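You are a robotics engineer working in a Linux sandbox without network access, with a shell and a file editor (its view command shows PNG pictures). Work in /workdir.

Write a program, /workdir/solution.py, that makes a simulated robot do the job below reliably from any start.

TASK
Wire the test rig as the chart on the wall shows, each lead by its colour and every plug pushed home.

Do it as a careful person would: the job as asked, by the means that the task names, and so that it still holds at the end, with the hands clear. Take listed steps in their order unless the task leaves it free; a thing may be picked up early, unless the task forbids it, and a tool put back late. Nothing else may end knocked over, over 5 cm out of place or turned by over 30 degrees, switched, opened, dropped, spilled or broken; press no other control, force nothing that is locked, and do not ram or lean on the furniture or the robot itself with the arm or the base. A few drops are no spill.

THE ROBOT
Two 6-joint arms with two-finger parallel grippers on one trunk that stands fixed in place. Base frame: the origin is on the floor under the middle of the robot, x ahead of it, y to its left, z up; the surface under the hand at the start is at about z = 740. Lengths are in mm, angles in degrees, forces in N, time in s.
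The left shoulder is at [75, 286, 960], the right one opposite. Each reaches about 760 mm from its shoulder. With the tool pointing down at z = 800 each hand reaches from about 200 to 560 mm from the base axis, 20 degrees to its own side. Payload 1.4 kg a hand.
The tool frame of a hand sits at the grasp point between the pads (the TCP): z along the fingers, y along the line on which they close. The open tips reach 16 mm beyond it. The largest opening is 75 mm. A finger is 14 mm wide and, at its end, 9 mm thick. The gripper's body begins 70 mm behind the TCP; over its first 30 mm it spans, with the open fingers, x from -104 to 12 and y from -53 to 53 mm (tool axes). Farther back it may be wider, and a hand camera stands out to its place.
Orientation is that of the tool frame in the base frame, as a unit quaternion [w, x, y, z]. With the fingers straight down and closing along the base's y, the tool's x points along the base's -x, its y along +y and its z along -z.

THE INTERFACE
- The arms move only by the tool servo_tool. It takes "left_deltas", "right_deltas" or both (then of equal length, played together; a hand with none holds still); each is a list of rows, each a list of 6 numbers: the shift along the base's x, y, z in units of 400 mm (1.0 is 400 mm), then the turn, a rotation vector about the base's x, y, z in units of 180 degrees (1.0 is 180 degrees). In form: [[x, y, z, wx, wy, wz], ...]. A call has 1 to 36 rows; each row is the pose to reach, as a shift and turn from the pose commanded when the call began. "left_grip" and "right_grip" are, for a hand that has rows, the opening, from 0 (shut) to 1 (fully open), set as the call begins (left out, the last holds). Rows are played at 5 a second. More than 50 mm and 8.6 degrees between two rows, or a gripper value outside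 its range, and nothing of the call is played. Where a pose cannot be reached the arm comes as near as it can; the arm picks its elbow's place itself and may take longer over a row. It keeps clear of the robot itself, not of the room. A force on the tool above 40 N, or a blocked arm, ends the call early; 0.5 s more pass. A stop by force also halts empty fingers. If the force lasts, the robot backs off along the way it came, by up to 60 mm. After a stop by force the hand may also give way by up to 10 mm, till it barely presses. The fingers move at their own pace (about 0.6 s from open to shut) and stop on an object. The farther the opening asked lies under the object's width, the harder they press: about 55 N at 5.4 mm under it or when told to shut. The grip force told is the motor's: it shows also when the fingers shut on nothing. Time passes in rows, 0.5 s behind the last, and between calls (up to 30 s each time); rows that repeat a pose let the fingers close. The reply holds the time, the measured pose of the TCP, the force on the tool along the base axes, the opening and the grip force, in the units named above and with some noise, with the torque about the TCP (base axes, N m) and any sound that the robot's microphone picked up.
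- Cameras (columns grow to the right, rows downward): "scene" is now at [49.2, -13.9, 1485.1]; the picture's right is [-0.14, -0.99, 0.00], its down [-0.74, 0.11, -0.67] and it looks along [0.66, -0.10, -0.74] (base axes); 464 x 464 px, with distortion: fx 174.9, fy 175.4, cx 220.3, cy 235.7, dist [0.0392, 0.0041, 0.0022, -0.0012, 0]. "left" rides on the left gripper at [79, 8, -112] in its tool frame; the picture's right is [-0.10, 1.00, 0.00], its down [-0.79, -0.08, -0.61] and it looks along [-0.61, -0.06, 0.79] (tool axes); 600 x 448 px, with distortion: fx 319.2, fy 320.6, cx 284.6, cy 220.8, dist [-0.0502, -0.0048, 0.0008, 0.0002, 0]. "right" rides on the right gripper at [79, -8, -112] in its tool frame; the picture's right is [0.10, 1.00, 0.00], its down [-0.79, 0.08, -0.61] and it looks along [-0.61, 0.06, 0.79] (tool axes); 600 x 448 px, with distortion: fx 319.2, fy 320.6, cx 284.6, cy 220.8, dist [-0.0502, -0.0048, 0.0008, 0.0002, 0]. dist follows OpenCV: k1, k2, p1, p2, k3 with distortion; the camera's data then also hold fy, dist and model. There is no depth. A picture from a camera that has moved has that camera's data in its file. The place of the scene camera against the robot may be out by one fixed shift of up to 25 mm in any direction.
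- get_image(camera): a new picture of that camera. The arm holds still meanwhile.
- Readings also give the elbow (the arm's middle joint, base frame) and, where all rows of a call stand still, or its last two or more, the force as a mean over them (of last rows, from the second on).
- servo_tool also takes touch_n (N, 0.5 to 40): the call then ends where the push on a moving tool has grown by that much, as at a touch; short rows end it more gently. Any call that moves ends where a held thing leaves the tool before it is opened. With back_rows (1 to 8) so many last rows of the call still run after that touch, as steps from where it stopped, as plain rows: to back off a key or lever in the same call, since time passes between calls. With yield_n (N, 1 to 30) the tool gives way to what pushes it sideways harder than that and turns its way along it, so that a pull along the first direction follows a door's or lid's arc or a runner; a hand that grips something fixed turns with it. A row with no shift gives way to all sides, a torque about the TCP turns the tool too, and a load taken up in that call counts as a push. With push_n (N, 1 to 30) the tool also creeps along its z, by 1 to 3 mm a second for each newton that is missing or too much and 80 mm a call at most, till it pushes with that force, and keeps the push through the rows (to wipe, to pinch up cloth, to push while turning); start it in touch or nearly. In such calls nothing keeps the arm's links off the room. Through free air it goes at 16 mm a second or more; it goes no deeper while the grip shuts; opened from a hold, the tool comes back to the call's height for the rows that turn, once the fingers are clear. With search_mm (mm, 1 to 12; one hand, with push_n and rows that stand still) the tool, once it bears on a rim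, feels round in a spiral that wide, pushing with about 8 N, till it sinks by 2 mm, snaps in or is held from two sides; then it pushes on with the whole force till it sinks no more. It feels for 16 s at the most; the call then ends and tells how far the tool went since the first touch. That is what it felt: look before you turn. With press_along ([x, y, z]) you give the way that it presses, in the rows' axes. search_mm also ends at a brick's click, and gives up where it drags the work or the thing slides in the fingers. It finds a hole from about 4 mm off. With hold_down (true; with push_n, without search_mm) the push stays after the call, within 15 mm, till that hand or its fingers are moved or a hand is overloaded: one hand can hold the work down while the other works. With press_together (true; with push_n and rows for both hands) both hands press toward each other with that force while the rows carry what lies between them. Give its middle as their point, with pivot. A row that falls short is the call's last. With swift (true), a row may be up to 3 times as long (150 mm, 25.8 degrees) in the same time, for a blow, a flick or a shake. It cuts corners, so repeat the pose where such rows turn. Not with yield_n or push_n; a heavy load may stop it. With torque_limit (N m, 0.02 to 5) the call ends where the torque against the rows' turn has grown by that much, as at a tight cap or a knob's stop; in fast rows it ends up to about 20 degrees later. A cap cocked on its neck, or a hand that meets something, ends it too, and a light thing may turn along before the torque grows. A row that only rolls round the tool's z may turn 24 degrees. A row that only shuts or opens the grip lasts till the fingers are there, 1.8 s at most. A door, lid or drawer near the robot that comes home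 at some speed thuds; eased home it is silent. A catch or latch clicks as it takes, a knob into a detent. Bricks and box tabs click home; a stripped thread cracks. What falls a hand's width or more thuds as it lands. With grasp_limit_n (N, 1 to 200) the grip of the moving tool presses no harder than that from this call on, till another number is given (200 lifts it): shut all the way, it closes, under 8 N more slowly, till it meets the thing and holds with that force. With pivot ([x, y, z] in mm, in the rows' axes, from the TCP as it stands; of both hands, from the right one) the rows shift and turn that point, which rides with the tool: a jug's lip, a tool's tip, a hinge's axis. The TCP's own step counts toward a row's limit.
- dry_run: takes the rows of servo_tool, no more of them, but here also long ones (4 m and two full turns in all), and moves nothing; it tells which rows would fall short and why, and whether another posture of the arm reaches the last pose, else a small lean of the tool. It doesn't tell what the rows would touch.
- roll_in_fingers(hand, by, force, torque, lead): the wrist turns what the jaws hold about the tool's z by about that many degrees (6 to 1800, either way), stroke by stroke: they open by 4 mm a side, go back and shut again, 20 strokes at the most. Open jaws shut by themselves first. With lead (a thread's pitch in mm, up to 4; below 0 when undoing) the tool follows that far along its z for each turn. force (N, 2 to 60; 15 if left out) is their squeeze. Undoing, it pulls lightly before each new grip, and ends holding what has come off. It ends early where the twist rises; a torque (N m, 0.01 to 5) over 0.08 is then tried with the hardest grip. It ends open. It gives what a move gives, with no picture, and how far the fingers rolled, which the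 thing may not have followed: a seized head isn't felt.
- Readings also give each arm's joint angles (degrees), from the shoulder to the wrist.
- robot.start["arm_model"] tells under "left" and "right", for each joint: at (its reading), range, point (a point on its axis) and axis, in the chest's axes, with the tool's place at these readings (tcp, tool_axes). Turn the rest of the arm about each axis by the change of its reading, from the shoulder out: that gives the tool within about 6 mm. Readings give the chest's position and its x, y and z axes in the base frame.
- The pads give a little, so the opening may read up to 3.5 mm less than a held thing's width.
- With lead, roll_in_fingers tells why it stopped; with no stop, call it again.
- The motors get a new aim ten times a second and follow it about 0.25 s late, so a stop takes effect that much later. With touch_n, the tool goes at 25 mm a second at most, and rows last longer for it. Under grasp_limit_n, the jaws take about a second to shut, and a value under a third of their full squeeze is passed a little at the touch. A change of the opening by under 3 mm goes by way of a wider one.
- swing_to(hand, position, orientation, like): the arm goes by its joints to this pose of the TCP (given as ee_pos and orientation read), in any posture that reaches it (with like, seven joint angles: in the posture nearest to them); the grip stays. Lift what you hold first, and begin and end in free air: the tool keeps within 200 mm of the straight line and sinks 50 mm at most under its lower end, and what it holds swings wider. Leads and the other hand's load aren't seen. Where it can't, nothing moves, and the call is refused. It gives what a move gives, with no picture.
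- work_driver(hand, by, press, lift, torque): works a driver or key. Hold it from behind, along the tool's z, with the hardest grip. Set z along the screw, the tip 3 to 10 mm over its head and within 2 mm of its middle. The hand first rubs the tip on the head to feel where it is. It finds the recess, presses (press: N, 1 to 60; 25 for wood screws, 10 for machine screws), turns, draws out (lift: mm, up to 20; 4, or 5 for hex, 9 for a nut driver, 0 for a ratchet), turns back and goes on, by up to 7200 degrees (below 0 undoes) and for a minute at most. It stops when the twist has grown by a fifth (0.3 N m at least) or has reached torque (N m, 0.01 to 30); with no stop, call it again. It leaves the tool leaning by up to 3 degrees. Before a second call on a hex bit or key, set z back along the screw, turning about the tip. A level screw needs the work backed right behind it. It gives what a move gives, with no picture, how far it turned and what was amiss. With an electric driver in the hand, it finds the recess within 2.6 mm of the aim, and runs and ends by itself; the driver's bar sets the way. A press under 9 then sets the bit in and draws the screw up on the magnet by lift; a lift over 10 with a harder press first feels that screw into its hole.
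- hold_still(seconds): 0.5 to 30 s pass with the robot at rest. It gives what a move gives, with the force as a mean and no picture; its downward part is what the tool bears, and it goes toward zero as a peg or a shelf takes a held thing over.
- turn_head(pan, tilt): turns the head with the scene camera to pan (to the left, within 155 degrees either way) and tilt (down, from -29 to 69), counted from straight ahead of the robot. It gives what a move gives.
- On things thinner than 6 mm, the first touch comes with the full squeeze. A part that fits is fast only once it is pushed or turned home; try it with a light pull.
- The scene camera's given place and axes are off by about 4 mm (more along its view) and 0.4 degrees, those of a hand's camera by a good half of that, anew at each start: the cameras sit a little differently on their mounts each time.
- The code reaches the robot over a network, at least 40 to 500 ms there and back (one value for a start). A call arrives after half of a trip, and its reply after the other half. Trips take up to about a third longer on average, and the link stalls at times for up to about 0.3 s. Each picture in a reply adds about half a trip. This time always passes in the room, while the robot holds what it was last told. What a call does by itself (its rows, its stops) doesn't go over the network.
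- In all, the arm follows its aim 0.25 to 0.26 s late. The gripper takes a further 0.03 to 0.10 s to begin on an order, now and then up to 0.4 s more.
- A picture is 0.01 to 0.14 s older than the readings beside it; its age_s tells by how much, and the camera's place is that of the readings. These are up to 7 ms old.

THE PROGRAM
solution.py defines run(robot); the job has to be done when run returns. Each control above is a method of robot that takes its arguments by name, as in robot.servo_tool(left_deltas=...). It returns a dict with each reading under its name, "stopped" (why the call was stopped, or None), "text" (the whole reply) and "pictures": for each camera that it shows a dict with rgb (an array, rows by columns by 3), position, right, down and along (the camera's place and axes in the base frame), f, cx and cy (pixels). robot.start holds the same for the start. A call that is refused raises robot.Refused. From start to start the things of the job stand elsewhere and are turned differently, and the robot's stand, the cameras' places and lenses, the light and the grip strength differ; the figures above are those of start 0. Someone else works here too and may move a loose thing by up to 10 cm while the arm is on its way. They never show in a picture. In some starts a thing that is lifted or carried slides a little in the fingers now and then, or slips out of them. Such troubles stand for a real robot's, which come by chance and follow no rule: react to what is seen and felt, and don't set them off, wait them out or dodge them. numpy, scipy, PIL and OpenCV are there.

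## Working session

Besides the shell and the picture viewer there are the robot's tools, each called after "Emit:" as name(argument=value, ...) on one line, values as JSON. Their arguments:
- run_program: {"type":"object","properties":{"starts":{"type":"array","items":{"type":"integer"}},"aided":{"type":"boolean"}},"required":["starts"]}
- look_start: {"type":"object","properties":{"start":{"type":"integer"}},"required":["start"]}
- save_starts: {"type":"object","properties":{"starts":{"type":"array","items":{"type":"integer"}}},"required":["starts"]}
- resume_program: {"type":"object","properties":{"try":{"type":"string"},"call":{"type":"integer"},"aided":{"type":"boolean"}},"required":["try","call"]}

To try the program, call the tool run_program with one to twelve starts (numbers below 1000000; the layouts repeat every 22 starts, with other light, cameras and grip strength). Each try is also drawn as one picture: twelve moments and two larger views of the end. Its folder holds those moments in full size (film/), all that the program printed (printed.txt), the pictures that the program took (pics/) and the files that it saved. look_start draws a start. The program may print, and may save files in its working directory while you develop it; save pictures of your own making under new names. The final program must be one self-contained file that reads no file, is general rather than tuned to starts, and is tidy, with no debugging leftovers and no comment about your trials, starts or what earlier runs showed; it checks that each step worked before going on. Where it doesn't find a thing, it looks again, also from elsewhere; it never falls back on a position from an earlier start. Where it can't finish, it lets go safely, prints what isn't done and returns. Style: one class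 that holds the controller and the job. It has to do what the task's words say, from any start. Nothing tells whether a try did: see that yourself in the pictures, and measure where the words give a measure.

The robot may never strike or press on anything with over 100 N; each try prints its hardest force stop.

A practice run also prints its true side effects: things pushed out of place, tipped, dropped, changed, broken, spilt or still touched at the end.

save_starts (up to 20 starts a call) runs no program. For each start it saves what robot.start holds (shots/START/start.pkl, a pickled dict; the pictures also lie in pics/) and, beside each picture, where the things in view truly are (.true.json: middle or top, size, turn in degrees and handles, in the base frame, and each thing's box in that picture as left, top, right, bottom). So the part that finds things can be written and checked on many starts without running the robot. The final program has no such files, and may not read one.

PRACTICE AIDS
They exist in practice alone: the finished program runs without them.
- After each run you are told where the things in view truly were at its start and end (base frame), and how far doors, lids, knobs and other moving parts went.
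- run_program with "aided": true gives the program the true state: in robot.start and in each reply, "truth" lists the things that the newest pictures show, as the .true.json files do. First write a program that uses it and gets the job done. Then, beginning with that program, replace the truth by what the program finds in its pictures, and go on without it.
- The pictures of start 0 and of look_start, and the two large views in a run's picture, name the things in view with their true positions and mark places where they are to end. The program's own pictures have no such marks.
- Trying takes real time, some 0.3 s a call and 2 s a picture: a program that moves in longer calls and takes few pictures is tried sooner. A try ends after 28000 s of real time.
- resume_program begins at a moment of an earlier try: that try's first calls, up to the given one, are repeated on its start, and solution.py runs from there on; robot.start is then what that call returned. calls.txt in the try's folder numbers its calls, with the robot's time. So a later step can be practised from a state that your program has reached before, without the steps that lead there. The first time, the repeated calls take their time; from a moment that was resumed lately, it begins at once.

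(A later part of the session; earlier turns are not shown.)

```bash
cd /workdir && sed -n 420,760p part1.py
```

```text
        goal = inverse(self.base()) @ pose(shift) @ self.tool(arm)
        q = self.solve(arm, goal, self.angles(arm), 6.0, 0.5)[0]
        self.move(arm, [q - self.offset(arm, q)], speed)

    def levers(self, arm, point):
        """How far (mm) a point of the tool moves in the rig's frame for a degree of each joint."""
        base = self.base()
        tool, jacobian = self.forward(arm, self.angles(arm))
        sweep, axes = base[:3, :3] @ jacobian[:3], base[:3, :3] @ jacobian[3:]
        return sweep + np.radians(np.cross(axes.T, point - carry(base, tool[:3, 3]))).T

    def press(self, arm, goal, point, speed, forces):
        """Move to a pose while pushing toward the rig at a point, by straining the soft joints.

        The push (N) goes from the first force to the second before the move,
        holds during it, and then goes through the other forces, one row each.
        """
        q = self.solve(arm, inverse(self.base()) @ goal, self.angles(arm))[0]
        aims = self.lead_along(arm, [q - self.offset(arm, q)], speed)
        per_newton = (1 + FLEX) * np.degrees(np.degrees(self.levers(arm, point)[0]) / 1000 / STIFFNESS)
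        rows = [(aims[0], force) for force in np.linspace(*forces[:2], 4)[1:]]
        rows += [(aim, forces[1]) for aim in aims] + [(aims[-1], force) for force in forces[2:]]
        self.play(arm, [aim + force * per_newton for aim, force in rows])

    def grip(self, arm, opening, rows=5):
        self.play(arm, [arm.aim] * rows, opening)

    @staticmethod
    def make_hand_points():
        """Points on the shut hand, and how they move for each mm that it opens."""
        parts = []
        for part in HAND_SHAPE:
            rings = [[(x, y, z) for x in np.linspace(low, high, 5) for y in (-half, 0, half)]
                     for z, low, high, half in part]
            parts.append(np.vstack([np.linspace(a, b, 4).reshape(-1, 3) for a, b in zip(rings, rings[1:])]))
        spread = [np.sign(parts[0]) * (0, 0.5, 0)] + [np.zeros_like(part) for part in parts[1:]]
        return np.vstack(parts), np.vstack(spread)

    def hand_at(self, tool, opening):
        """The x, y and z of the points on a hand with this pose."""
        shut, spread = self.hand_points
        return carry(tool, shut + opening * spread).T

    def has_room(self, arm, goal, margin=4.0, gap=0.0, opening=30.0, bend=28.0):
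        """Whether the arm reaches a pose with its elbow bent and its hand clear of the rig and the stand."""
        x, y, z = self.hand_at(goal, opening)
        hits = (np.abs(y) < 425) & (((x > -14) & (z < -30)) | ((x > -3) & (z < 36)) | ((x > 8) & (z < 85)))
        hits |= max(x.max(), carry(goal, HAND_BOX)[:, 0].max()) > WALL_X - 13
        for socket in self.plugged:
            hits |= (x > -42) & (np.abs(y - socket[1]) < 12) & (np.abs(z) < 12)
        if hits.any() or self.stand_gap(inverse(self.base()) @ goal, opening) < gap - 25:
            return False
        q = self.posture(arm, goal, margin)
        return q is not None and q[ELBOW] > bend and self.stand_gap(self.forward(arm, q)[0], opening) > gap

    def raised(self, arm, place):
        """A pose above this one from which the hand can move about freely, as a list of one or none."""
        above = place.copy()
        above[0, 3], above[2, 3] = min(place[0, 3], -55.0), max(place[2, 3], TRAVEL_Z)
        useful = np.linalg.norm(above - place) > 10 and self.posture(arm, above) is not None
        return [above] if useful else []

    def travel(self, arm, goal, opening=None):
        """Move to a pose by way of the free space above the mat."""
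        if self.busy and self.busy is not arm:
            self.park(self.busy)
        self.busy = arm
        up = self.raised(arm, self.tool(arm))
        if up and opening == 0 and arm.opening > 5:      # rise first, so as not to shut on a lead
            self.go(arm, up.pop(), speed=200.0)
        self.go(arm, *up, *self.raised(arm, goal), goal, speed=200.0, opening=opening)

    def park(self, arm):
        """Put an arm aside, high and clear of the mat."""
        aside = self.base() @ tool_pose((250, 480 * SIDE[arm.hand], 1000))
        if np.linalg.norm(aside[:3, 3] - self.tool(arm)[:3, 3]) > 30:
            self.go(arm, *self.raised(arm, self.tool(arm)), aside, speed=250.0)
        self.busy = None

    # -------------------------------------------------------------- pictures

    def look(self, arm):
        """A new picture from a hand, with all that is needed to measure in it."""
        reply = self.robot.get_image(camera=arm.hand)
        self.listen(reply)
        picture = reply["pictures"][arm.hand]
        self.follow_motors(arm, self.read_camera(picture) @ inverse(arm.told_mount), arm.q)
        self.age_errors(arm)
        view = self.make_view(picture, self.tool(arm) @ arm.mount)
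        view.free = self.clear_of_gripper(view, arm)
        return view

    @staticmethod
    def make_view(picture, camera):
        rgb = picture["rgb"].astype(np.float32)
        lens = np.array([[picture["f"], 0, picture["cx"]],
                         [0, picture.get("fy", picture["f"]), picture["cy"]], [0, 0, 1.0]])
        return SimpleNamespace(
            rgb=rgb, soft=np.sqrt(rgb + 4) / 4, twins=[], camera=camera, lens=lens, tint=None, colours={},
            dist=np.array(picture.get("dist", np.zeros(5)), float),
            free=np.ones(rgb.shape[:2], np.uint8))

    @staticmethod
    def project(view, points):
        """Pixels of points given in the camera's frame."""
        depth = np.maximum(points[..., 2], 1e-3)
        x, y = (np.clip(points[..., i] / depth, -3, 3) for i in (0, 1))
        k1, k2, p1, p2 = view.dist[:4]
        r2 = np.minimum(x * x + y * y, 3.0)
        scale = 1 + k1 * r2 + k2 * r2 * r2
        bent = np.stack([x * scale + 2 * p1 * x * y + p2 * (r2 + 2 * x * x),
                         y * scale + 2 * p2 * x * y + p1 * (r2 + 2 * y * y)], -1)
        return bent * np.diag(view.lens)[:2] + view.lens[:2, 2]

    def pixels(self, view, points):
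        """Pixels of points given in the rig's frame."""
        return self.project(view, carry(inverse(view.camera), points))

    @staticmethod
    def on_plane(view, pixels, axis, level):
        """Where the rays of these pixels meet a plane across one of the rig's axes."""
        flat = cv2.undistortPoints(np.asarray(pixels, float).reshape(-1, 1, 2), view.lens, view.dist)
        rays = np.c_[flat[:, 0], np.ones(len(flat))] @ view.camera[:3, :3].T
        reach = (level - view.camera[axis, 3]) / rays[:, axis]
        return view.camera[:3, 3] + rays * np.where(reach > 0, reach, 1e5)[:, None]

    @staticmethod
    def sample(image, pixels, how=cv2.INTER_LINEAR):
        return cv2.remap(image, pixels.astype(np.float32), None, how)

    @staticmethod
    def fill(mask, pixels, value=1):
        hull = cv2.convexHull(np.round(pixels * 8).astype(np.int32))
        cv2.fillConvexPoly(mask, hull, value, shift=3)

    def clear_of_gripper(self, view, arm):
        parts = [list(itertools.product((-100, 12), (-41, 41), (-100, -70)))]
        end = [(6, 0, 14.7), (6, 2.7, 14.7), (-6, 0, 14), (-6, 2.7, 14)]
        middle = [(6.7, 1.2, -14.8), (6.7, 7.6, -14.8), (-33, 1.4, -14.8), (-33, 7.6, -14.8)]
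        root = [(8, 3, -70), (8, 23, -70), (8, 22, -51), (-90, 5, -50), (-90, 22, -50), (-90, 22, -70)]
        for sign in (1, -1):
            parts += [(np.array(part) + (0, arm.opening / 2, 0)) * (1, sign, 1)
                      for part in (end + middle, middle + root)]
        free = np.ones_like(view.free)
        for part in parts:
            self.fill(free, self.project(view, carry(inverse(arm.mount), part)), 0)
        return cv2.erode(free, np.ones((3, 3), np.uint8))

    def find_edges(self, view, place, edges, reach):
        """Search the picture across each model edge.

        Gives for each sample the length in view that it stands for, and the
        pixel, normal and strength of what was found. If the view has twins, only
        edges count that are at the same pixels in all of them.
        """
        at = self.project(view, carry(place, edges[:, :3]))
        along = self.project(view, carry(place, edges[:, :3] + 0.1 * edges[:, 3:6])) - at
        length = 10 * np.linalg.norm(along, axis=1) + 1e-9
        along *= 10 / length[:, None]
        normal = along[:, ::-1] * (1, -1)
        bright = self.project(view, carry(place, edges[:, :3] + 0.1 * edges[:, 6:9])) - at
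        sign = np.sign((bright * normal).sum(1))[:, None]
        steps = np.arange(-reach - 1.0, reach + 1.01, 0.5)
        grid = (at[:, None, None] + normal[:, None, None] * steps[:, None, None]
                + along[:, None, None] * np.array([-1.0, 0.0, 1.0])[:, None]).reshape(len(at), -1, 2)
        profile = np.array([self.sample(soft, grid, cv2.INTER_CUBIC).reshape(len(at), -1, 3, 3).mean(2)
                            for soft in [view.soft] + view.twins])
        slope = profile[:, :, 2:] - profile[:, :, :-2]
        slope = np.where(sign == 0, np.sqrt((slope ** 2).mean(3)), slope.mean(3) * sign).min(0)
        free = self.sample(view.free, grid, cv2.INTER_NEAREST).reshape(len(at), -1, 3).all(2)
        slope *= free[:, 2:] & free[:, :-2]
        steps = steps[1:-1]
        best = 1 + np.argmax((slope * np.exp(-0.5 * (steps / reach) ** 2))[:, 1:-1], 1)
        before, peak, after = (slope[np.arange(len(at)), best + i] for i in (-1, 0, 1))
        shift = steps[best] + 0.25 * np.clip(
            (before - after) / np.minimum(before - 2 * peak + after, -1e-6), -2, 2)
        middle = free.shape[1] // 2
        visible = free[:, middle - 3:middle + 4].all(1)
        strength = np.minimum(peak / 0.12, 1.0) * (peak > 0.035) * (peak > np.maximum(before, after) - 0.01)
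        return length * visible, at + normal * shift[:, None], normal, strength

    def fit(self, view, place, outline, pivot, doubt, reaches, noise=1.0, start=np.zeros(6)):
        """Fit a model's pose in the camera's frame to the edges in the picture.

        outline(pose) gives the model's edges. The pose may shift and turn about
        the frame pivot, as far as the covariance doubt allows. The result tells
        the length (pixels) of the edges that match, and their share of all.
        """
        prior, inner = inverse(doubt), inverse(pivot) @ place
        change, known, matched, total = start, prior, 0.0, 0.0
        place = pivot @ pose(change[:3], change[3:]) @ inner
        for reach in reaches:
            edges = outline(place)
            found = (edges[:, :3], *self.find_edges(view, place, edges, reach))
            points, length, pixels, normal, strength = (part[found[1] > 0] for part in found)
            length = np.minimum(length, 5.0)
            for _ in range(4):
                seen = carry(place, points)
                miss = ((pixels - self.project(view, seen)) * normal).sum(1)
                pull = np.c_[normal, -(normal * seen[:, :2]).sum(1) / seen[:, 2]]
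                pull = pull * view.lens[0, 0] / seen[:, 2:] @ pivot[:3, :3]
                lever = carry(inverse(pivot), seen) - change[:3]
                jacobian = np.c_[pull, np.radians(np.cross(lever, pull))]
                weight = strength * ramp(length, -1, 3) / (1 + (miss / (reach / 4)) ** 2) / noise ** 2
                known = prior + jacobian.T @ (jacobian * weight[:, None])
                change = change + np.linalg.solve(known, jacobian.T @ (weight * miss) - prior @ change)
                place = pivot @ pose(change[:3], change[3:]) @ inner
            matched, total = length[(np.abs(miss) < 0.9) & (strength > 0)].sum(), length.sum()
        return SimpleNamespace(place=place, change=change, doubt=inverse(known),
                               matched=matched, share=matched / max(total, 1.0))

    def support(self, view, place, edges):
        """The length (pixels) of these edges that shows strongly. Edges that fall together count once."""
        length, pixels, _, strength = self.find_edges(view, place, edges, 2)
        at, length = self.project(view, carry(place, edges[:, :3])), np.minimum(length, 5.0)
        overlap = (np.linalg.norm(at[:, None] - at, axis=2) < 4) @ length / 8
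        close = np.linalg.norm(pixels - at, axis=1) < 0.9
        return np.sum(length / np.maximum(overlap, 1) * strength * close)

    @staticmethod
    def ratios(rgb):
        """Each pixel's two colour ratios and its brightness, as logarithms."""
        red, green, blue = np.moveaxis(np.log(rgb + 6), -1, 0)
        return np.stack([red - green, blue - green, (red + green + blue) / 3], -1)

    @staticmethod
    def hue(tint, colour):
        """How much these tints look like a strong colour, from 0 to 1."""
        wanted = np.array(TINTS[colour], np.float32)
        part = tint[..., :2] @ wanted / (wanted @ wanted)
        stray = np.linalg.norm(tint[..., :2] - part[..., None] * wanted, axis=-1) / np.linalg.norm(wanted)
        return ramp(part, 0.25, 0.5) * ramp(stray / np.maximum(part, 0.2), 0.5, 0.3)

    def tints(self, view):
        """The picture's colour ratios and brightness, counted from the mat's."""
        if view.tint is None:
            tint = self.ratios(view.rgb)
            grid = np.stack(np.meshgrid(np.arange(-330, -20, 4.0), np.arange(-470, 470, 4.0), MAT_Z), -1)
            pixels = self.pixels(view, grid[:, :, 0])
            mat = self.sample(tint, pixels)[self.sample(view.free, pixels, cv2.INTER_NEAREST) > 0]
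            if len(mat) < 50:
                raise Trouble("the mat is not in view")
            view.tint = tint - np.median(mat, 0)
        return view.tint

    def likeness(self, view, colour):
        """How much each pixel looks like this colour, from 0 to 1."""
        if colour not in view.colours:
            likeness = self.whiteness(view) if colour == "white" else self.hue(self.tints(view), colour)
            view.colours[colour] = (likeness * view.free).astype(np.float32)
        return view.colours[colour]

    def whiteness(self, view):
        """White is told from the mat right around it."""
        tint = cv2.GaussianBlur(self.tints(view), (0, 0), 0.8)
        mat = ((np.linalg.norm(tint[..., :2], axis=2) < 0.15) & (tint[..., :2].sum(2) < 0.14)) * view.free
        mat = mat.astype(np.float32)
        near = cv2.GaussianBlur(tint * mat[..., None], (0, 0), 14)
        tint = tint - near / (cv2.GaussianBlur(mat, (0, 0), 14)[..., None] + 1e-3)
        grey = ramp(np.linalg.norm(tint[..., :2] - np.float32(TINTS["white"]), axis=2), 0.3, 0.18)
        if view.camera[2, 3] < 130:       # in the hand's shadow, brightness tells nothing
            return grey * ramp(tint[..., :2].sum(2), 0.08, 0.18)
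        return (grey * ramp(tint[..., :2].sum(2) + 0.3 * tint[..., 2], 0.12, 0.26)
                * ramp(tint[..., 2], -0.45, -0.15))

    def clutter(self, view, colour):
        """How much each pixel looks like a lead of another colour. Blurred rims don't count as white."""
        if "not " + colour not in view.colours:
            others = sum(self.likeness(view, other) for other in TINTS if other not in (colour, "white"))
            if colour != "white":
                rim = cv2.dilate(self.likeness(view, colour), np.ones((5, 5), np.uint8))
                others = others + self.likeness(view, "white") * (1 - rim)
            view.colours["not " + colour] = np.minimum(others, 1)
        return view.colours["not " + colour]

    def surroundings(self, view, place, back, front, side):
        """The pixels of a patch of the mat around a plug."""
        grid = np.dstack(np.meshgrid(np.arange(back, front, 1.5), np.linspace(-side, side, 31), -2.0))
        return self.pixels(view, carry(place, grid))

    def crowding(self, view, colour, place, *patch):
        """How much of the mat around a plug is taken by other leads. What is hidden counts a little."""
        pixels = self.surroundings(view, place, *patch)
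        hidden = 1 - self.sample(view.free, pixels)
        return np.mean(self.sample(self.clutter(view, colour), pixels) + 0.03 * hidden)

    def neighbour(self, view, colour, place, *patch):
        """The colour of the other lead that takes most of the mat around a plug."""
        pixels = self.surroundings(view, place, *patch)
        clutter = self.sample(self.clutter(view, colour), pixels)
        return max((other for other in TINTS if other != colour),
                   key=lambda other: np.sum(self.sample(self.likeness(view, other), pixels) * clutter))

    # ------------------------------------------------------- finding the rig

    @staticmethod
    def hole_edges(socket):
        _, y, kind = socket
        w, h = np.array(KINDS[kind].hole) / 2
        if KINDS[kind].round:
            angles = np.radians(np.arange(0, 360, 30))
            return np.array([(0, y + w * c, w * s, 0, -s * w / 2, c * w / 2, 0, c, s)
                             for c, s in zip(np.cos(angles), np.sin(angles))])
        edges = []
        for sign in (1, -1):
            edges.append(edge((0, y - w + 1, sign * h), (0, y + w - 1, sign * h), 5, (0, 0, sign)))
            edges.append(edge((0, y + sign * w, 1 - h), (0, y + sign * w, h - 1), 4, (0, sign, 0)))
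        return np.vstack(edges)

    def make_rig_edges(self):
        edges = [self.hole_edges(socket) for socket in PORTS + DEVICES]
        for y, (w, low, high) in [(0.0, HUB_FACE)] + [(y, DEVICE_FACE) for _, y, _ in DEVICES]:
            count = int(w / 4)
            edges.append(edge((0, y - w + 4, high), (0, y + w - 4, high), count, (0, 0, 1)))
            edges.append(edge((0, y - w + 4, low), (0, y + w - 4, low), count, (0, 0, -1 if y else 1)))
            for sign in (1, -1):
                edges.append(edge((1, y + sign * w, low + 4), (1, y + sign * w, high - 4), 6))
        w, _, high = HUB_FACE
        edges.append(edge((RIG_DEPTH, 5 - w, high + 1), (RIG_DEPTH, w - 5, high + 1), 30, (-1, 0, 0)))
        return np.vstack(edges)

    def match_rig(self, view):
        """Match the colours of the boxes' tops. Gives the score and where the rig seems to be."""
        tint = self.tints(view)
        white = ramp(tint[..., 2], 0.1, 0.5) * ramp(np.linalg.norm(tint[..., :2] - 0.18, axis=2), 0.3, 0.15)
        dark = ramp(tint[..., 2], -0.15, -0.5)
        layers = np.dstack([white, self.likeness(view, "blue"), self.likeness(view, "red"), dark])
        x, y = np.meshgrid(np.arange(-240, 320, 3.0), np.arange(-750, 750, 3.0))
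        grid, row = np.dstack([x, y, np.full_like(x, HUB_FACE[2])]), (x > -12) & (x < RIG_DEPTH)
        boxes = {name: row & (np.abs(y - at) < DEVICE_FACE[0]) for name, at, _ in DEVICES}
        rest = boxes["BATTERY"] | boxes["JOYSTICK"] | boxes["CAMERA"] | boxes["SPEAKER"]
        parts = (row & (np.abs(y) < HUB_FACE[0]), boxes["SONAR"], boxes["SERVO"], rest)
        near = [cv2.dilate(part.astype(np.uint8), np.ones((11, 11), np.uint8)) for part in parts]
        template = np.dstack([2.0 * part - around for part, around in zip(parts, near)]) * (1, 2, 2, 0.4)
        rows, columns = np.nonzero(np.any(template, axis=2))
        corner = rows.min(), columns.min()
        template = template[corner[0]:rows.max() + 1, corner[1]:columns.max() + 1].astype(np.float32)
        best = (-np.inf, None)
        for yaw in np.arange(-15, 15.1, 1.5):
            turn = pose(turn=(0, 0, yaw))
            flat = self.sample(layers.astype(np.float32), self.pixels(view, carry(turn, grid)))
```

```bash
cd /workdir && sed -n 760,1034p part1.py
```

```text
            flat = self.sample(layers.astype(np.float32), self.pixels(view, carry(turn, grid)))
            _, score, _, at = cv2.minMaxLoc(cv2.matchTemplate(flat, template, cv2.TM_CCORR))
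            if score > best[0]:
                best = (score, turn @ pose(grid[at[::-1]] - grid[corner]))
        return best[0] / template[template > 0].sum(), best[1]

    def find_rig_from_head(self):
        """Place the robot roughly in the rig's frame."""
        for pan, tilt in ((0, 55), (-10, 45), (12, 50)):
            self.robot.turn_head(pan=pan, tilt=tilt)
            picture = self.robot.get_image(camera="scene")["pictures"]["scene"]
            score, rig = self.match_rig(self.make_view(picture, self.base() @ self.read_camera(picture)))
            if score > 0.3:
                self.state[:4] = difference(inverse(rig) @ self.base(), np.eye(4))[[0, 1, 2, 5]]
                return
        raise Trouble("the rig was not found")

    def spot_sockets(self, view):
        """The hub's sockets as a row of dark spots: their places in the rig and their pixels."""
        grey = view.soft.mean(2)
        dark = 1 - grey / cv2.morphologyEx(grey, cv2.MORPH_CLOSE, np.ones((21, 21), np.uint8))
        mask = ((dark > 0.25) * view.free).astype(np.uint8)
        _, labels, sizes, spots = cv2.connectedComponentsWithStats(mask)
        depth = np.bincount(labels.ravel(), dark.ravel()) / sizes[:, 4]
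        solid = sizes[:, 4] / (sizes[:, 2] * sizes[:, 3])
        at = self.on_plane(view, spots, 0, 0.0)[:, 1:]
        keep = (solid > 0.5) & (sizes[:, 4] > 3) & (sizes[:, 4] < 400) & (np.abs(at) < (220, 90)).all(1)
        spots, at, worth = spots[keep], at[keep], (depth * solid)[keep]
        ys = np.array([y for _, y, _ in PORTS])
        best = (0.0, [], [])
        for a, d in itertools.permutations(at, 2):
            if 96 < a[0] - d[0] < 144 and abs(a[1] - d[1]) < 30:
                row = d + np.outer((ys - ys[4]) / (ys[1] - ys[4]), a - d)
                gaps = np.linalg.norm(row[:, None] - at, axis=2)
                hit, nearest = gaps.min(1) < 2.5 + np.abs(ys - 20) / 40, gaps.argmin(1)
                if hit.sum() >= 6 and worth[nearest[hit]].sum() > best[0]:
                    best = (worth[nearest[hit]].sum(), np.outer(ys[hit], (0, 1, 0)), spots[nearest[hit]])
        return best[1:]

    def find_rig_from_hand(self, arm, view):
        """A wide search for the rig in a hand's picture, for an arm whose errors are unknown."""
        sockets, spots = self.spot_sockets(view)
        if len(spots) == 0:
            return False
        before = self.state.copy()
        for _ in range(4):
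            tool, sensitivity = self.tool(arm), self.sensitivity(arm)

            def sockets_at(change):
                moved = pose(tool[:3, 3] + change[:3], change[3:]) @ pose(-tool[:3, 3]) @ tool
                return self.project(view, carry(inverse(moved @ arm.mount), sockets)).ravel()

            now = sockets_at(np.zeros(6))
            jacobian = np.transpose([sockets_at(0.1 * step) - now for step in np.eye(6)]) * 10 @ sensitivity
            miss = spots.ravel() - now + jacobian @ (self.state - before)
            spread = jacobian @ self.doubt @ jacobian.T + 0.25 * np.eye(len(now))
            self.state = before + self.doubt @ jacobian.T @ np.linalg.solve(spread, miss)
        view.camera = self.tool(arm) @ arm.mount
        if self.track_rig(arm, view, (3, 5, 6, 4, 3, 2, 2)):
            return True
        self.state = before
        return False

    def track_rig(self, arm, view, reaches=(6, 4, 2, 2), socket=None, sideways=False):
        """Measure the rig in a hand's picture and correct the model of the arm by it.

        A socket that is in plain view anchors the fit. Seen sideways, the boxes'
        rounded upper edges mislead, so the rail's edge stands in for them.
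        """
        clear = SimpleNamespace(**vars(view))
        clear.free = view.free.copy()
        plugs = [(self.home(taken), taken[2]) for taken in self.plugged]
        if arm.held:
            plugs.append((self.tool(arm) @ arm.held.place, arm.held.kind))
        for place, kind in plugs:
            self.fill(clear.free, self.pixels(view, carry(place, self.plug_bounds(kind))), 0)
        edges = self.rig_edges[(self.rig_edges[:, 0] < 30) | (view.camera[2, 3] > 100)]
        if sideways:
            x, y, z = RAIL_EDGE
            edges = np.vstack([edges[edges[:, 2] < 30], edge((x, -y, z), (x, y, z), 200, (1, 0, 0))])
        start = np.zeros(6)
        if socket:
            start[1:3] = self.spot_hole(clear, socket)
            edges = np.vstack([edges] + [self.hole_edges(socket)] * 3)
        place, sensitivity = inverse(view.camera), self.sensitivity(arm)
        fit = self.fit(clear, place, lambda _: edges, place @ pose(self.tool(arm)[:3, 3]),
                       sensitivity @ self.doubt @ sensitivity.T, reaches, start=start)
        view.rig, view.start = fit, start  # dev
        if fit.matched < 100 or fit.share < 0.45:
            return False
        self.learn(sensitivity, -fit.change, fit.doubt)
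        view.camera = self.tool(arm) @ arm.mount
        return True

    def spot_hole(self, view, socket):
        """How far (y, z) from its expected place the dark hole of a socket is seen."""
        edges = self.hole_edges(socket)
        shifts = np.array(list(itertools.product([0.0], *[np.arange(-5, 5.1, 0.25)] * 2)))
        rims = shifts[:, None] + edges[:, :3]
        sides = [self.pixels(view, rims + out * edges[:, 6:]) for out in (-0.5, 0.4)]
        inside, outside = (self.sample(view.soft, side).mean(2) for side in sides)
        free = self.sample(view.free, sides[0]) * self.sample(view.free, sides[1])
        score = (np.clip(outside - inside, -0.15, 0.15) * free).mean(1)
        return shifts[np.argmax(score - 0.0008 * (shifts ** 2).sum(1)), 1:]

    def calibrate_mount(self, arm, view):
        """Find how the camera sits on its hand, from the outline of the open fingers."""
        edges = []
        for sign in (1, -1):
            for line, outward, count in ((FINGER_BACK, (0, sign, 0), 12), (FINGER_END, (0, 0, 1), 4),
                                         (FINGER_FRONT, (0, -sign, 0), 8)):
                line = (np.array(line) + (0, arm.opening / 2, 0)) * (1, sign, 1)
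                edges += [edge(a, b, count, outward) for a, b in zip(line, line[1:])]
        view.free[:] = 1
        fit = self.fit(view, inverse(arm.told_mount), lambda _: np.vstack(edges), np.eye(4),
                       np.diag(np.repeat([3.0, 0.25], 3) ** 2), (14, 10, 6, 3, 2), 0.5)
        if fit.share > 0.7:
            arm.mount = inverse(fit.place)
        return fit.share > 0.7

    # ----------------------------------------------------- finding the plugs

    @staticmethod
    def home(socket, gap=0.0):
        """The pose of a plug in this socket, or drawn out of it by gap."""
        return pose((-HALF_LENGTH - gap, socket[1], 0))

    @staticmethod
    def section(kind, grow=0.0):
        """The corners (y, z) of the cross-section of a plug's body."""
        if KINDS[kind].round:
            angles = np.radians(np.arange(0, 360, 15))
            return (HALF_HEIGHT + grow) * np.c_[np.cos(angles), np.sin(angles)]
        half = np.array([KINDS[kind].width / 2, HALF_HEIGHT]) + grow - 0.4
        return half * [(1, -1), (1, 1), (-1, 1), (-1, -1)]

    def plug_body(self, kind, grow=0.0):
        return np.array([(sign * (HALF_LENGTH + grow), y, z)
                         for sign in (1, -1) for y, z in self.section(kind, grow)])

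    @staticmethod
    def plug_sleeve(grow=0.0):
        angles = np.radians(np.arange(0, 360, 30))
        return np.array([(x, (r + grow) * np.cos(a), (r + grow) * np.sin(a)) for a in angles
                         for x, r in ((-HALF_LENGTH, 4.0), (-HALF_LENGTH - SLEEVE - grow, 2.6))])

    def plug_bounds(self, kind):
        return np.vstack([self.plug_body(kind, 1.5), self.plug_sleeve(1.5)])

    def plug_edges(self, view, kind, place):
        """The edges of a plug's body that a camera sees when the plug has this pose."""
        eye, corners, length = inverse(place)[:3, 3], self.section(kind), HALF_LENGTH - 0.25
        following = np.roll(corners, -1, 0)
        outward = (following - corners)[:, ::-1] * (1, -1)
        facing = ((eye[1:] - corners) * outward).sum(1) > 4 * np.linalg.norm(outward, axis=1)
        smooth, edges = KINDS[kind].round, []
        for i, (a, b) in enumerate(zip(corners, following)):
            if (facing[i] != facing[i - 1]) or (facing[i] and not smooth):
                edges.append(edge((1 - length, *a), (length - 1, *a), 8))
            inset = 0.0 if smooth else 0.08 * (b - a)
            for x in (length, -length):
                if facing[i] or eye[0] / x > 1:
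                    edges.append(edge((x, *(a + inset)), (x, *(b - inset)), 1 if smooth else 8))
        edges = np.vstack(edges or [np.zeros((0, 9))])
        if eye[0] > 0:
            return edges
        sleeve = cv2.convexHull(self.project(view, carry(place, self.plug_sleeve(0.7))).astype(np.float32))
        pixels = self.project(view, carry(place, edges[:, :3])).tolist()
        return edges[[cv2.pointPolygonTest(sleeve, pixel, False) < 0 for pixel in pixels]]

    def match_plug(self, view, likeness, kind, places, slack):
        """Which of these poses (camera's frame), shifted across the view, fits a colour's patch."""
        best = (-1.0, None)
        padded = cv2.copyMakeBorder(likeness, *[300] * 4, cv2.BORDER_CONSTANT)
        back = -HALF_LENGTH - SLEEVE
        solids = (self.plug_body(kind), self.plug_sleeve(),
                  list(itertools.product((back, back - 5), (-2, 2), (-2, 2))),
                  self.plug_body(kind, 4.0), self.plug_sleeve(4.0),
                  list(itertools.product((HALF_LENGTH, HALF_LENGTH + 9), (-6, 6), (-3, 3))))
        for place in places:
            scale = view.lens[0, 0] / place[2, 3]
            shapes = [self.project(view, carry(place, solid)) + 300 for solid in solids]
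            low = np.vstack(shapes).min(0).astype(int)
            size = np.vstack(shapes).max(0).astype(int) - low + 2
            masks = [np.zeros(size[::-1], np.float32) for _ in shapes]
            for mask, shape in zip(masks, shapes):
                self.fill(mask, shape - low)
            body, sleeve, tail, around, around_sleeve, tip = masks
            inside = np.maximum.reduce([body, sleeve, tail])
            outside = np.maximum(around, around_sleeve) * (1 - inside) * (1 - tip)
            stem = inside - body
            template = (body / body.sum() * 0.8 + stem / max(stem.sum(), 1) * 0.2 - outside / outside.sum())
            room = int(slack * scale) + 1
            (left, top), (right, bottom) = low - room, low + size + room
            if min(left, top) < 0 or right > padded.shape[1] or bottom > padded.shape[0]:
                continue
            scores = cv2.matchTemplate(padded[top:bottom, left:right], template, cv2.TM_CCORR)
            _, score, _, at = cv2.minMaxLoc(scores)
            if score > best[0]:
                best = (score, pose(np.r_[(np.array(at) - room) / scale, 0]) @ place)
        return best

    def lying_plug(self, view, likeness, kind, point, yaws, spread):
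        """The plug on the mat with one of these yaws, about spread from this point, if any."""
        places = [inverse(view.camera) @ pose(point, (0, 0, yaw)) for yaw in yaws]
        score, place = self.match_plug(view, likeness, kind, places, 6.0 + spread)
        if score < 0.5:
            return None
        place, eye, doubt = view.camera @ place, view.camera[:3, 3], np.array([spread, spread, 2.0])
        ray = (place[:3, 3] - eye) / doubt
        place[:3, 3] = eye + ray * doubt * ((point - eye) / doubt @ ray) / (ray @ ray)
        plug = self.trace_plug(view, kind, place, np.diag(np.r_[doubt, 1.0, 1.0, 6.0] ** 2), (4, 3, 2, 2))
        plug.score = score + 0.3 * plug.share
        return plug

    def trace_plug(self, view, kind, place, doubt, reaches):
        """Refine the pose of a lying plug by its edges."""
        place = inverse(view.camera) @ place
        fit = self.fit(view, place, lambda p: self.plug_edges(view, kind, p), place, doubt, reaches)
        place = view.camera @ fit.place
        return SimpleNamespace(place=pose(place[:3, 3], (0, 0, heading(place))),
                               doubt=fit.doubt, share=fit.share)

    def follow_plug(self, view, colour, kind, plug):
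        """Measure a lying plug again from nearer by. None if it is no longer there."""
        doubt = plug.doubt + np.diag(np.array([0.7, 0.7, 0.7, 0.5, 0.5, 1.0]) ** 2)
        tries = [self.trace_plug(view, kind, plug.place @ pose(shift), doubt, (5, 4, 3, 2, 2))
                 for shift in ((0, 0, 0), (0, 2, 0), (0, -2, 0), (0, 0, 2), (0, 0, -2))]
        best = max(tries, key=lambda found: found.share - 0.05 * np.linalg.norm(
            found.place[:3, 3] - plug.place[:3, 3]))
        return best if best.share > 0.4 and self.cover(view, colour, kind, best.place) > 0.3 else None

    def cover(self, view, colour, kind, place):
        """How much of what is in view of a plug's body with this pose has this colour."""
        body = np.zeros_like(view.free)
        self.fill(body, self.pixels(view, carry(place, self.plug_body(kind, -0.7))))
        body = (body * view.free) > 0
        return self.likeness(view, colour)[body].mean() if body.sum() > 20 else 0.0

    def trail(self, view, likeness, place):
        """How clearly a lead goes on from the back of a lying plug, from 0 to 1."""
        radius, angle = np.meshgrid(np.arange(18.0, 40, 3), np.radians(np.arange(-40, 41, 3)))
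        fan = np.dstack([-HALF_LENGTH - radius * np.cos(angle), radius * np.sin(angle),
                         np.full_like(angle, -3.0)])
        return self.sample(likeness, self.pixels(view, carry(place, fan))).max(0).mean()

    def spot_plugs(self, view, colour, kind):
        """The plugs of one colour that lie on the mat in this picture, best first."""
        likeness = self.likeness(view, colour).copy()
        for socket in self.plugged:
            self.fill(likeness, self.pixels(view, carry(self.home(socket), self.plug_bounds(socket[2]))), 0)
        thick = cv2.distanceTransform((likeness > 0.5).astype(np.uint8), cv2.DIST_L2, 5)
        rows, columns = np.nonzero((thick > 2) & (thick >= cv2.dilate(thick, np.ones((9, 9), np.uint8))))
        if len(rows) == 0:
            return []
        points = self.on_plane(view, np.c_[columns, rows], 2, REST_Z)
        radius = thick[rows, columns] * carry(inverse(view.camera), points)[:, 2] / view.lens[0, 0]
        on_mat = (points[:, 0] < -14) & (points[:, 0] > -480) & (np.abs(points[:, 1]) < 530)
        found, tried = [], []
        for i in np.argsort(-radius):
            if not (on_mat[i] and 4.0 < radius[i] < 14) or len(tried) > 5 \
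                    or any(np.linalg.norm(points[i] - other) < 12 for other in tried):
                continue
            tried.append(points[i])
            plug = self.lying_plug(view, likeness, kind, points[i], range(0, 360, 12), 5.0)
            if plug and (self.trail(view, likeness, plug.place @ pose(turn=(0, 0, 180)))
                         > self.trail(view, likeness, plug.place) + 0.3):
                yaws = heading(plug.place) + np.arange(168, 193, 6)
                plug = self.lying_plug(view, likeness, kind, points[i], yaws, 5.0) or plug
            if plug and all(np.linalg.norm(plug.place[:3, 3] - other.place[:3, 3]) > 12 for other in found):
                patch = (plug.place, -16, 12, KINDS[kind].width / 2 + 8)
                plug.hemmed = self.crowding(view, colour, *patch)
                plug.beside = self.neighbour(view, colour, *patch)
                found.append(plug)
        return sorted(found, key=lambda plug: -plug.score)
```

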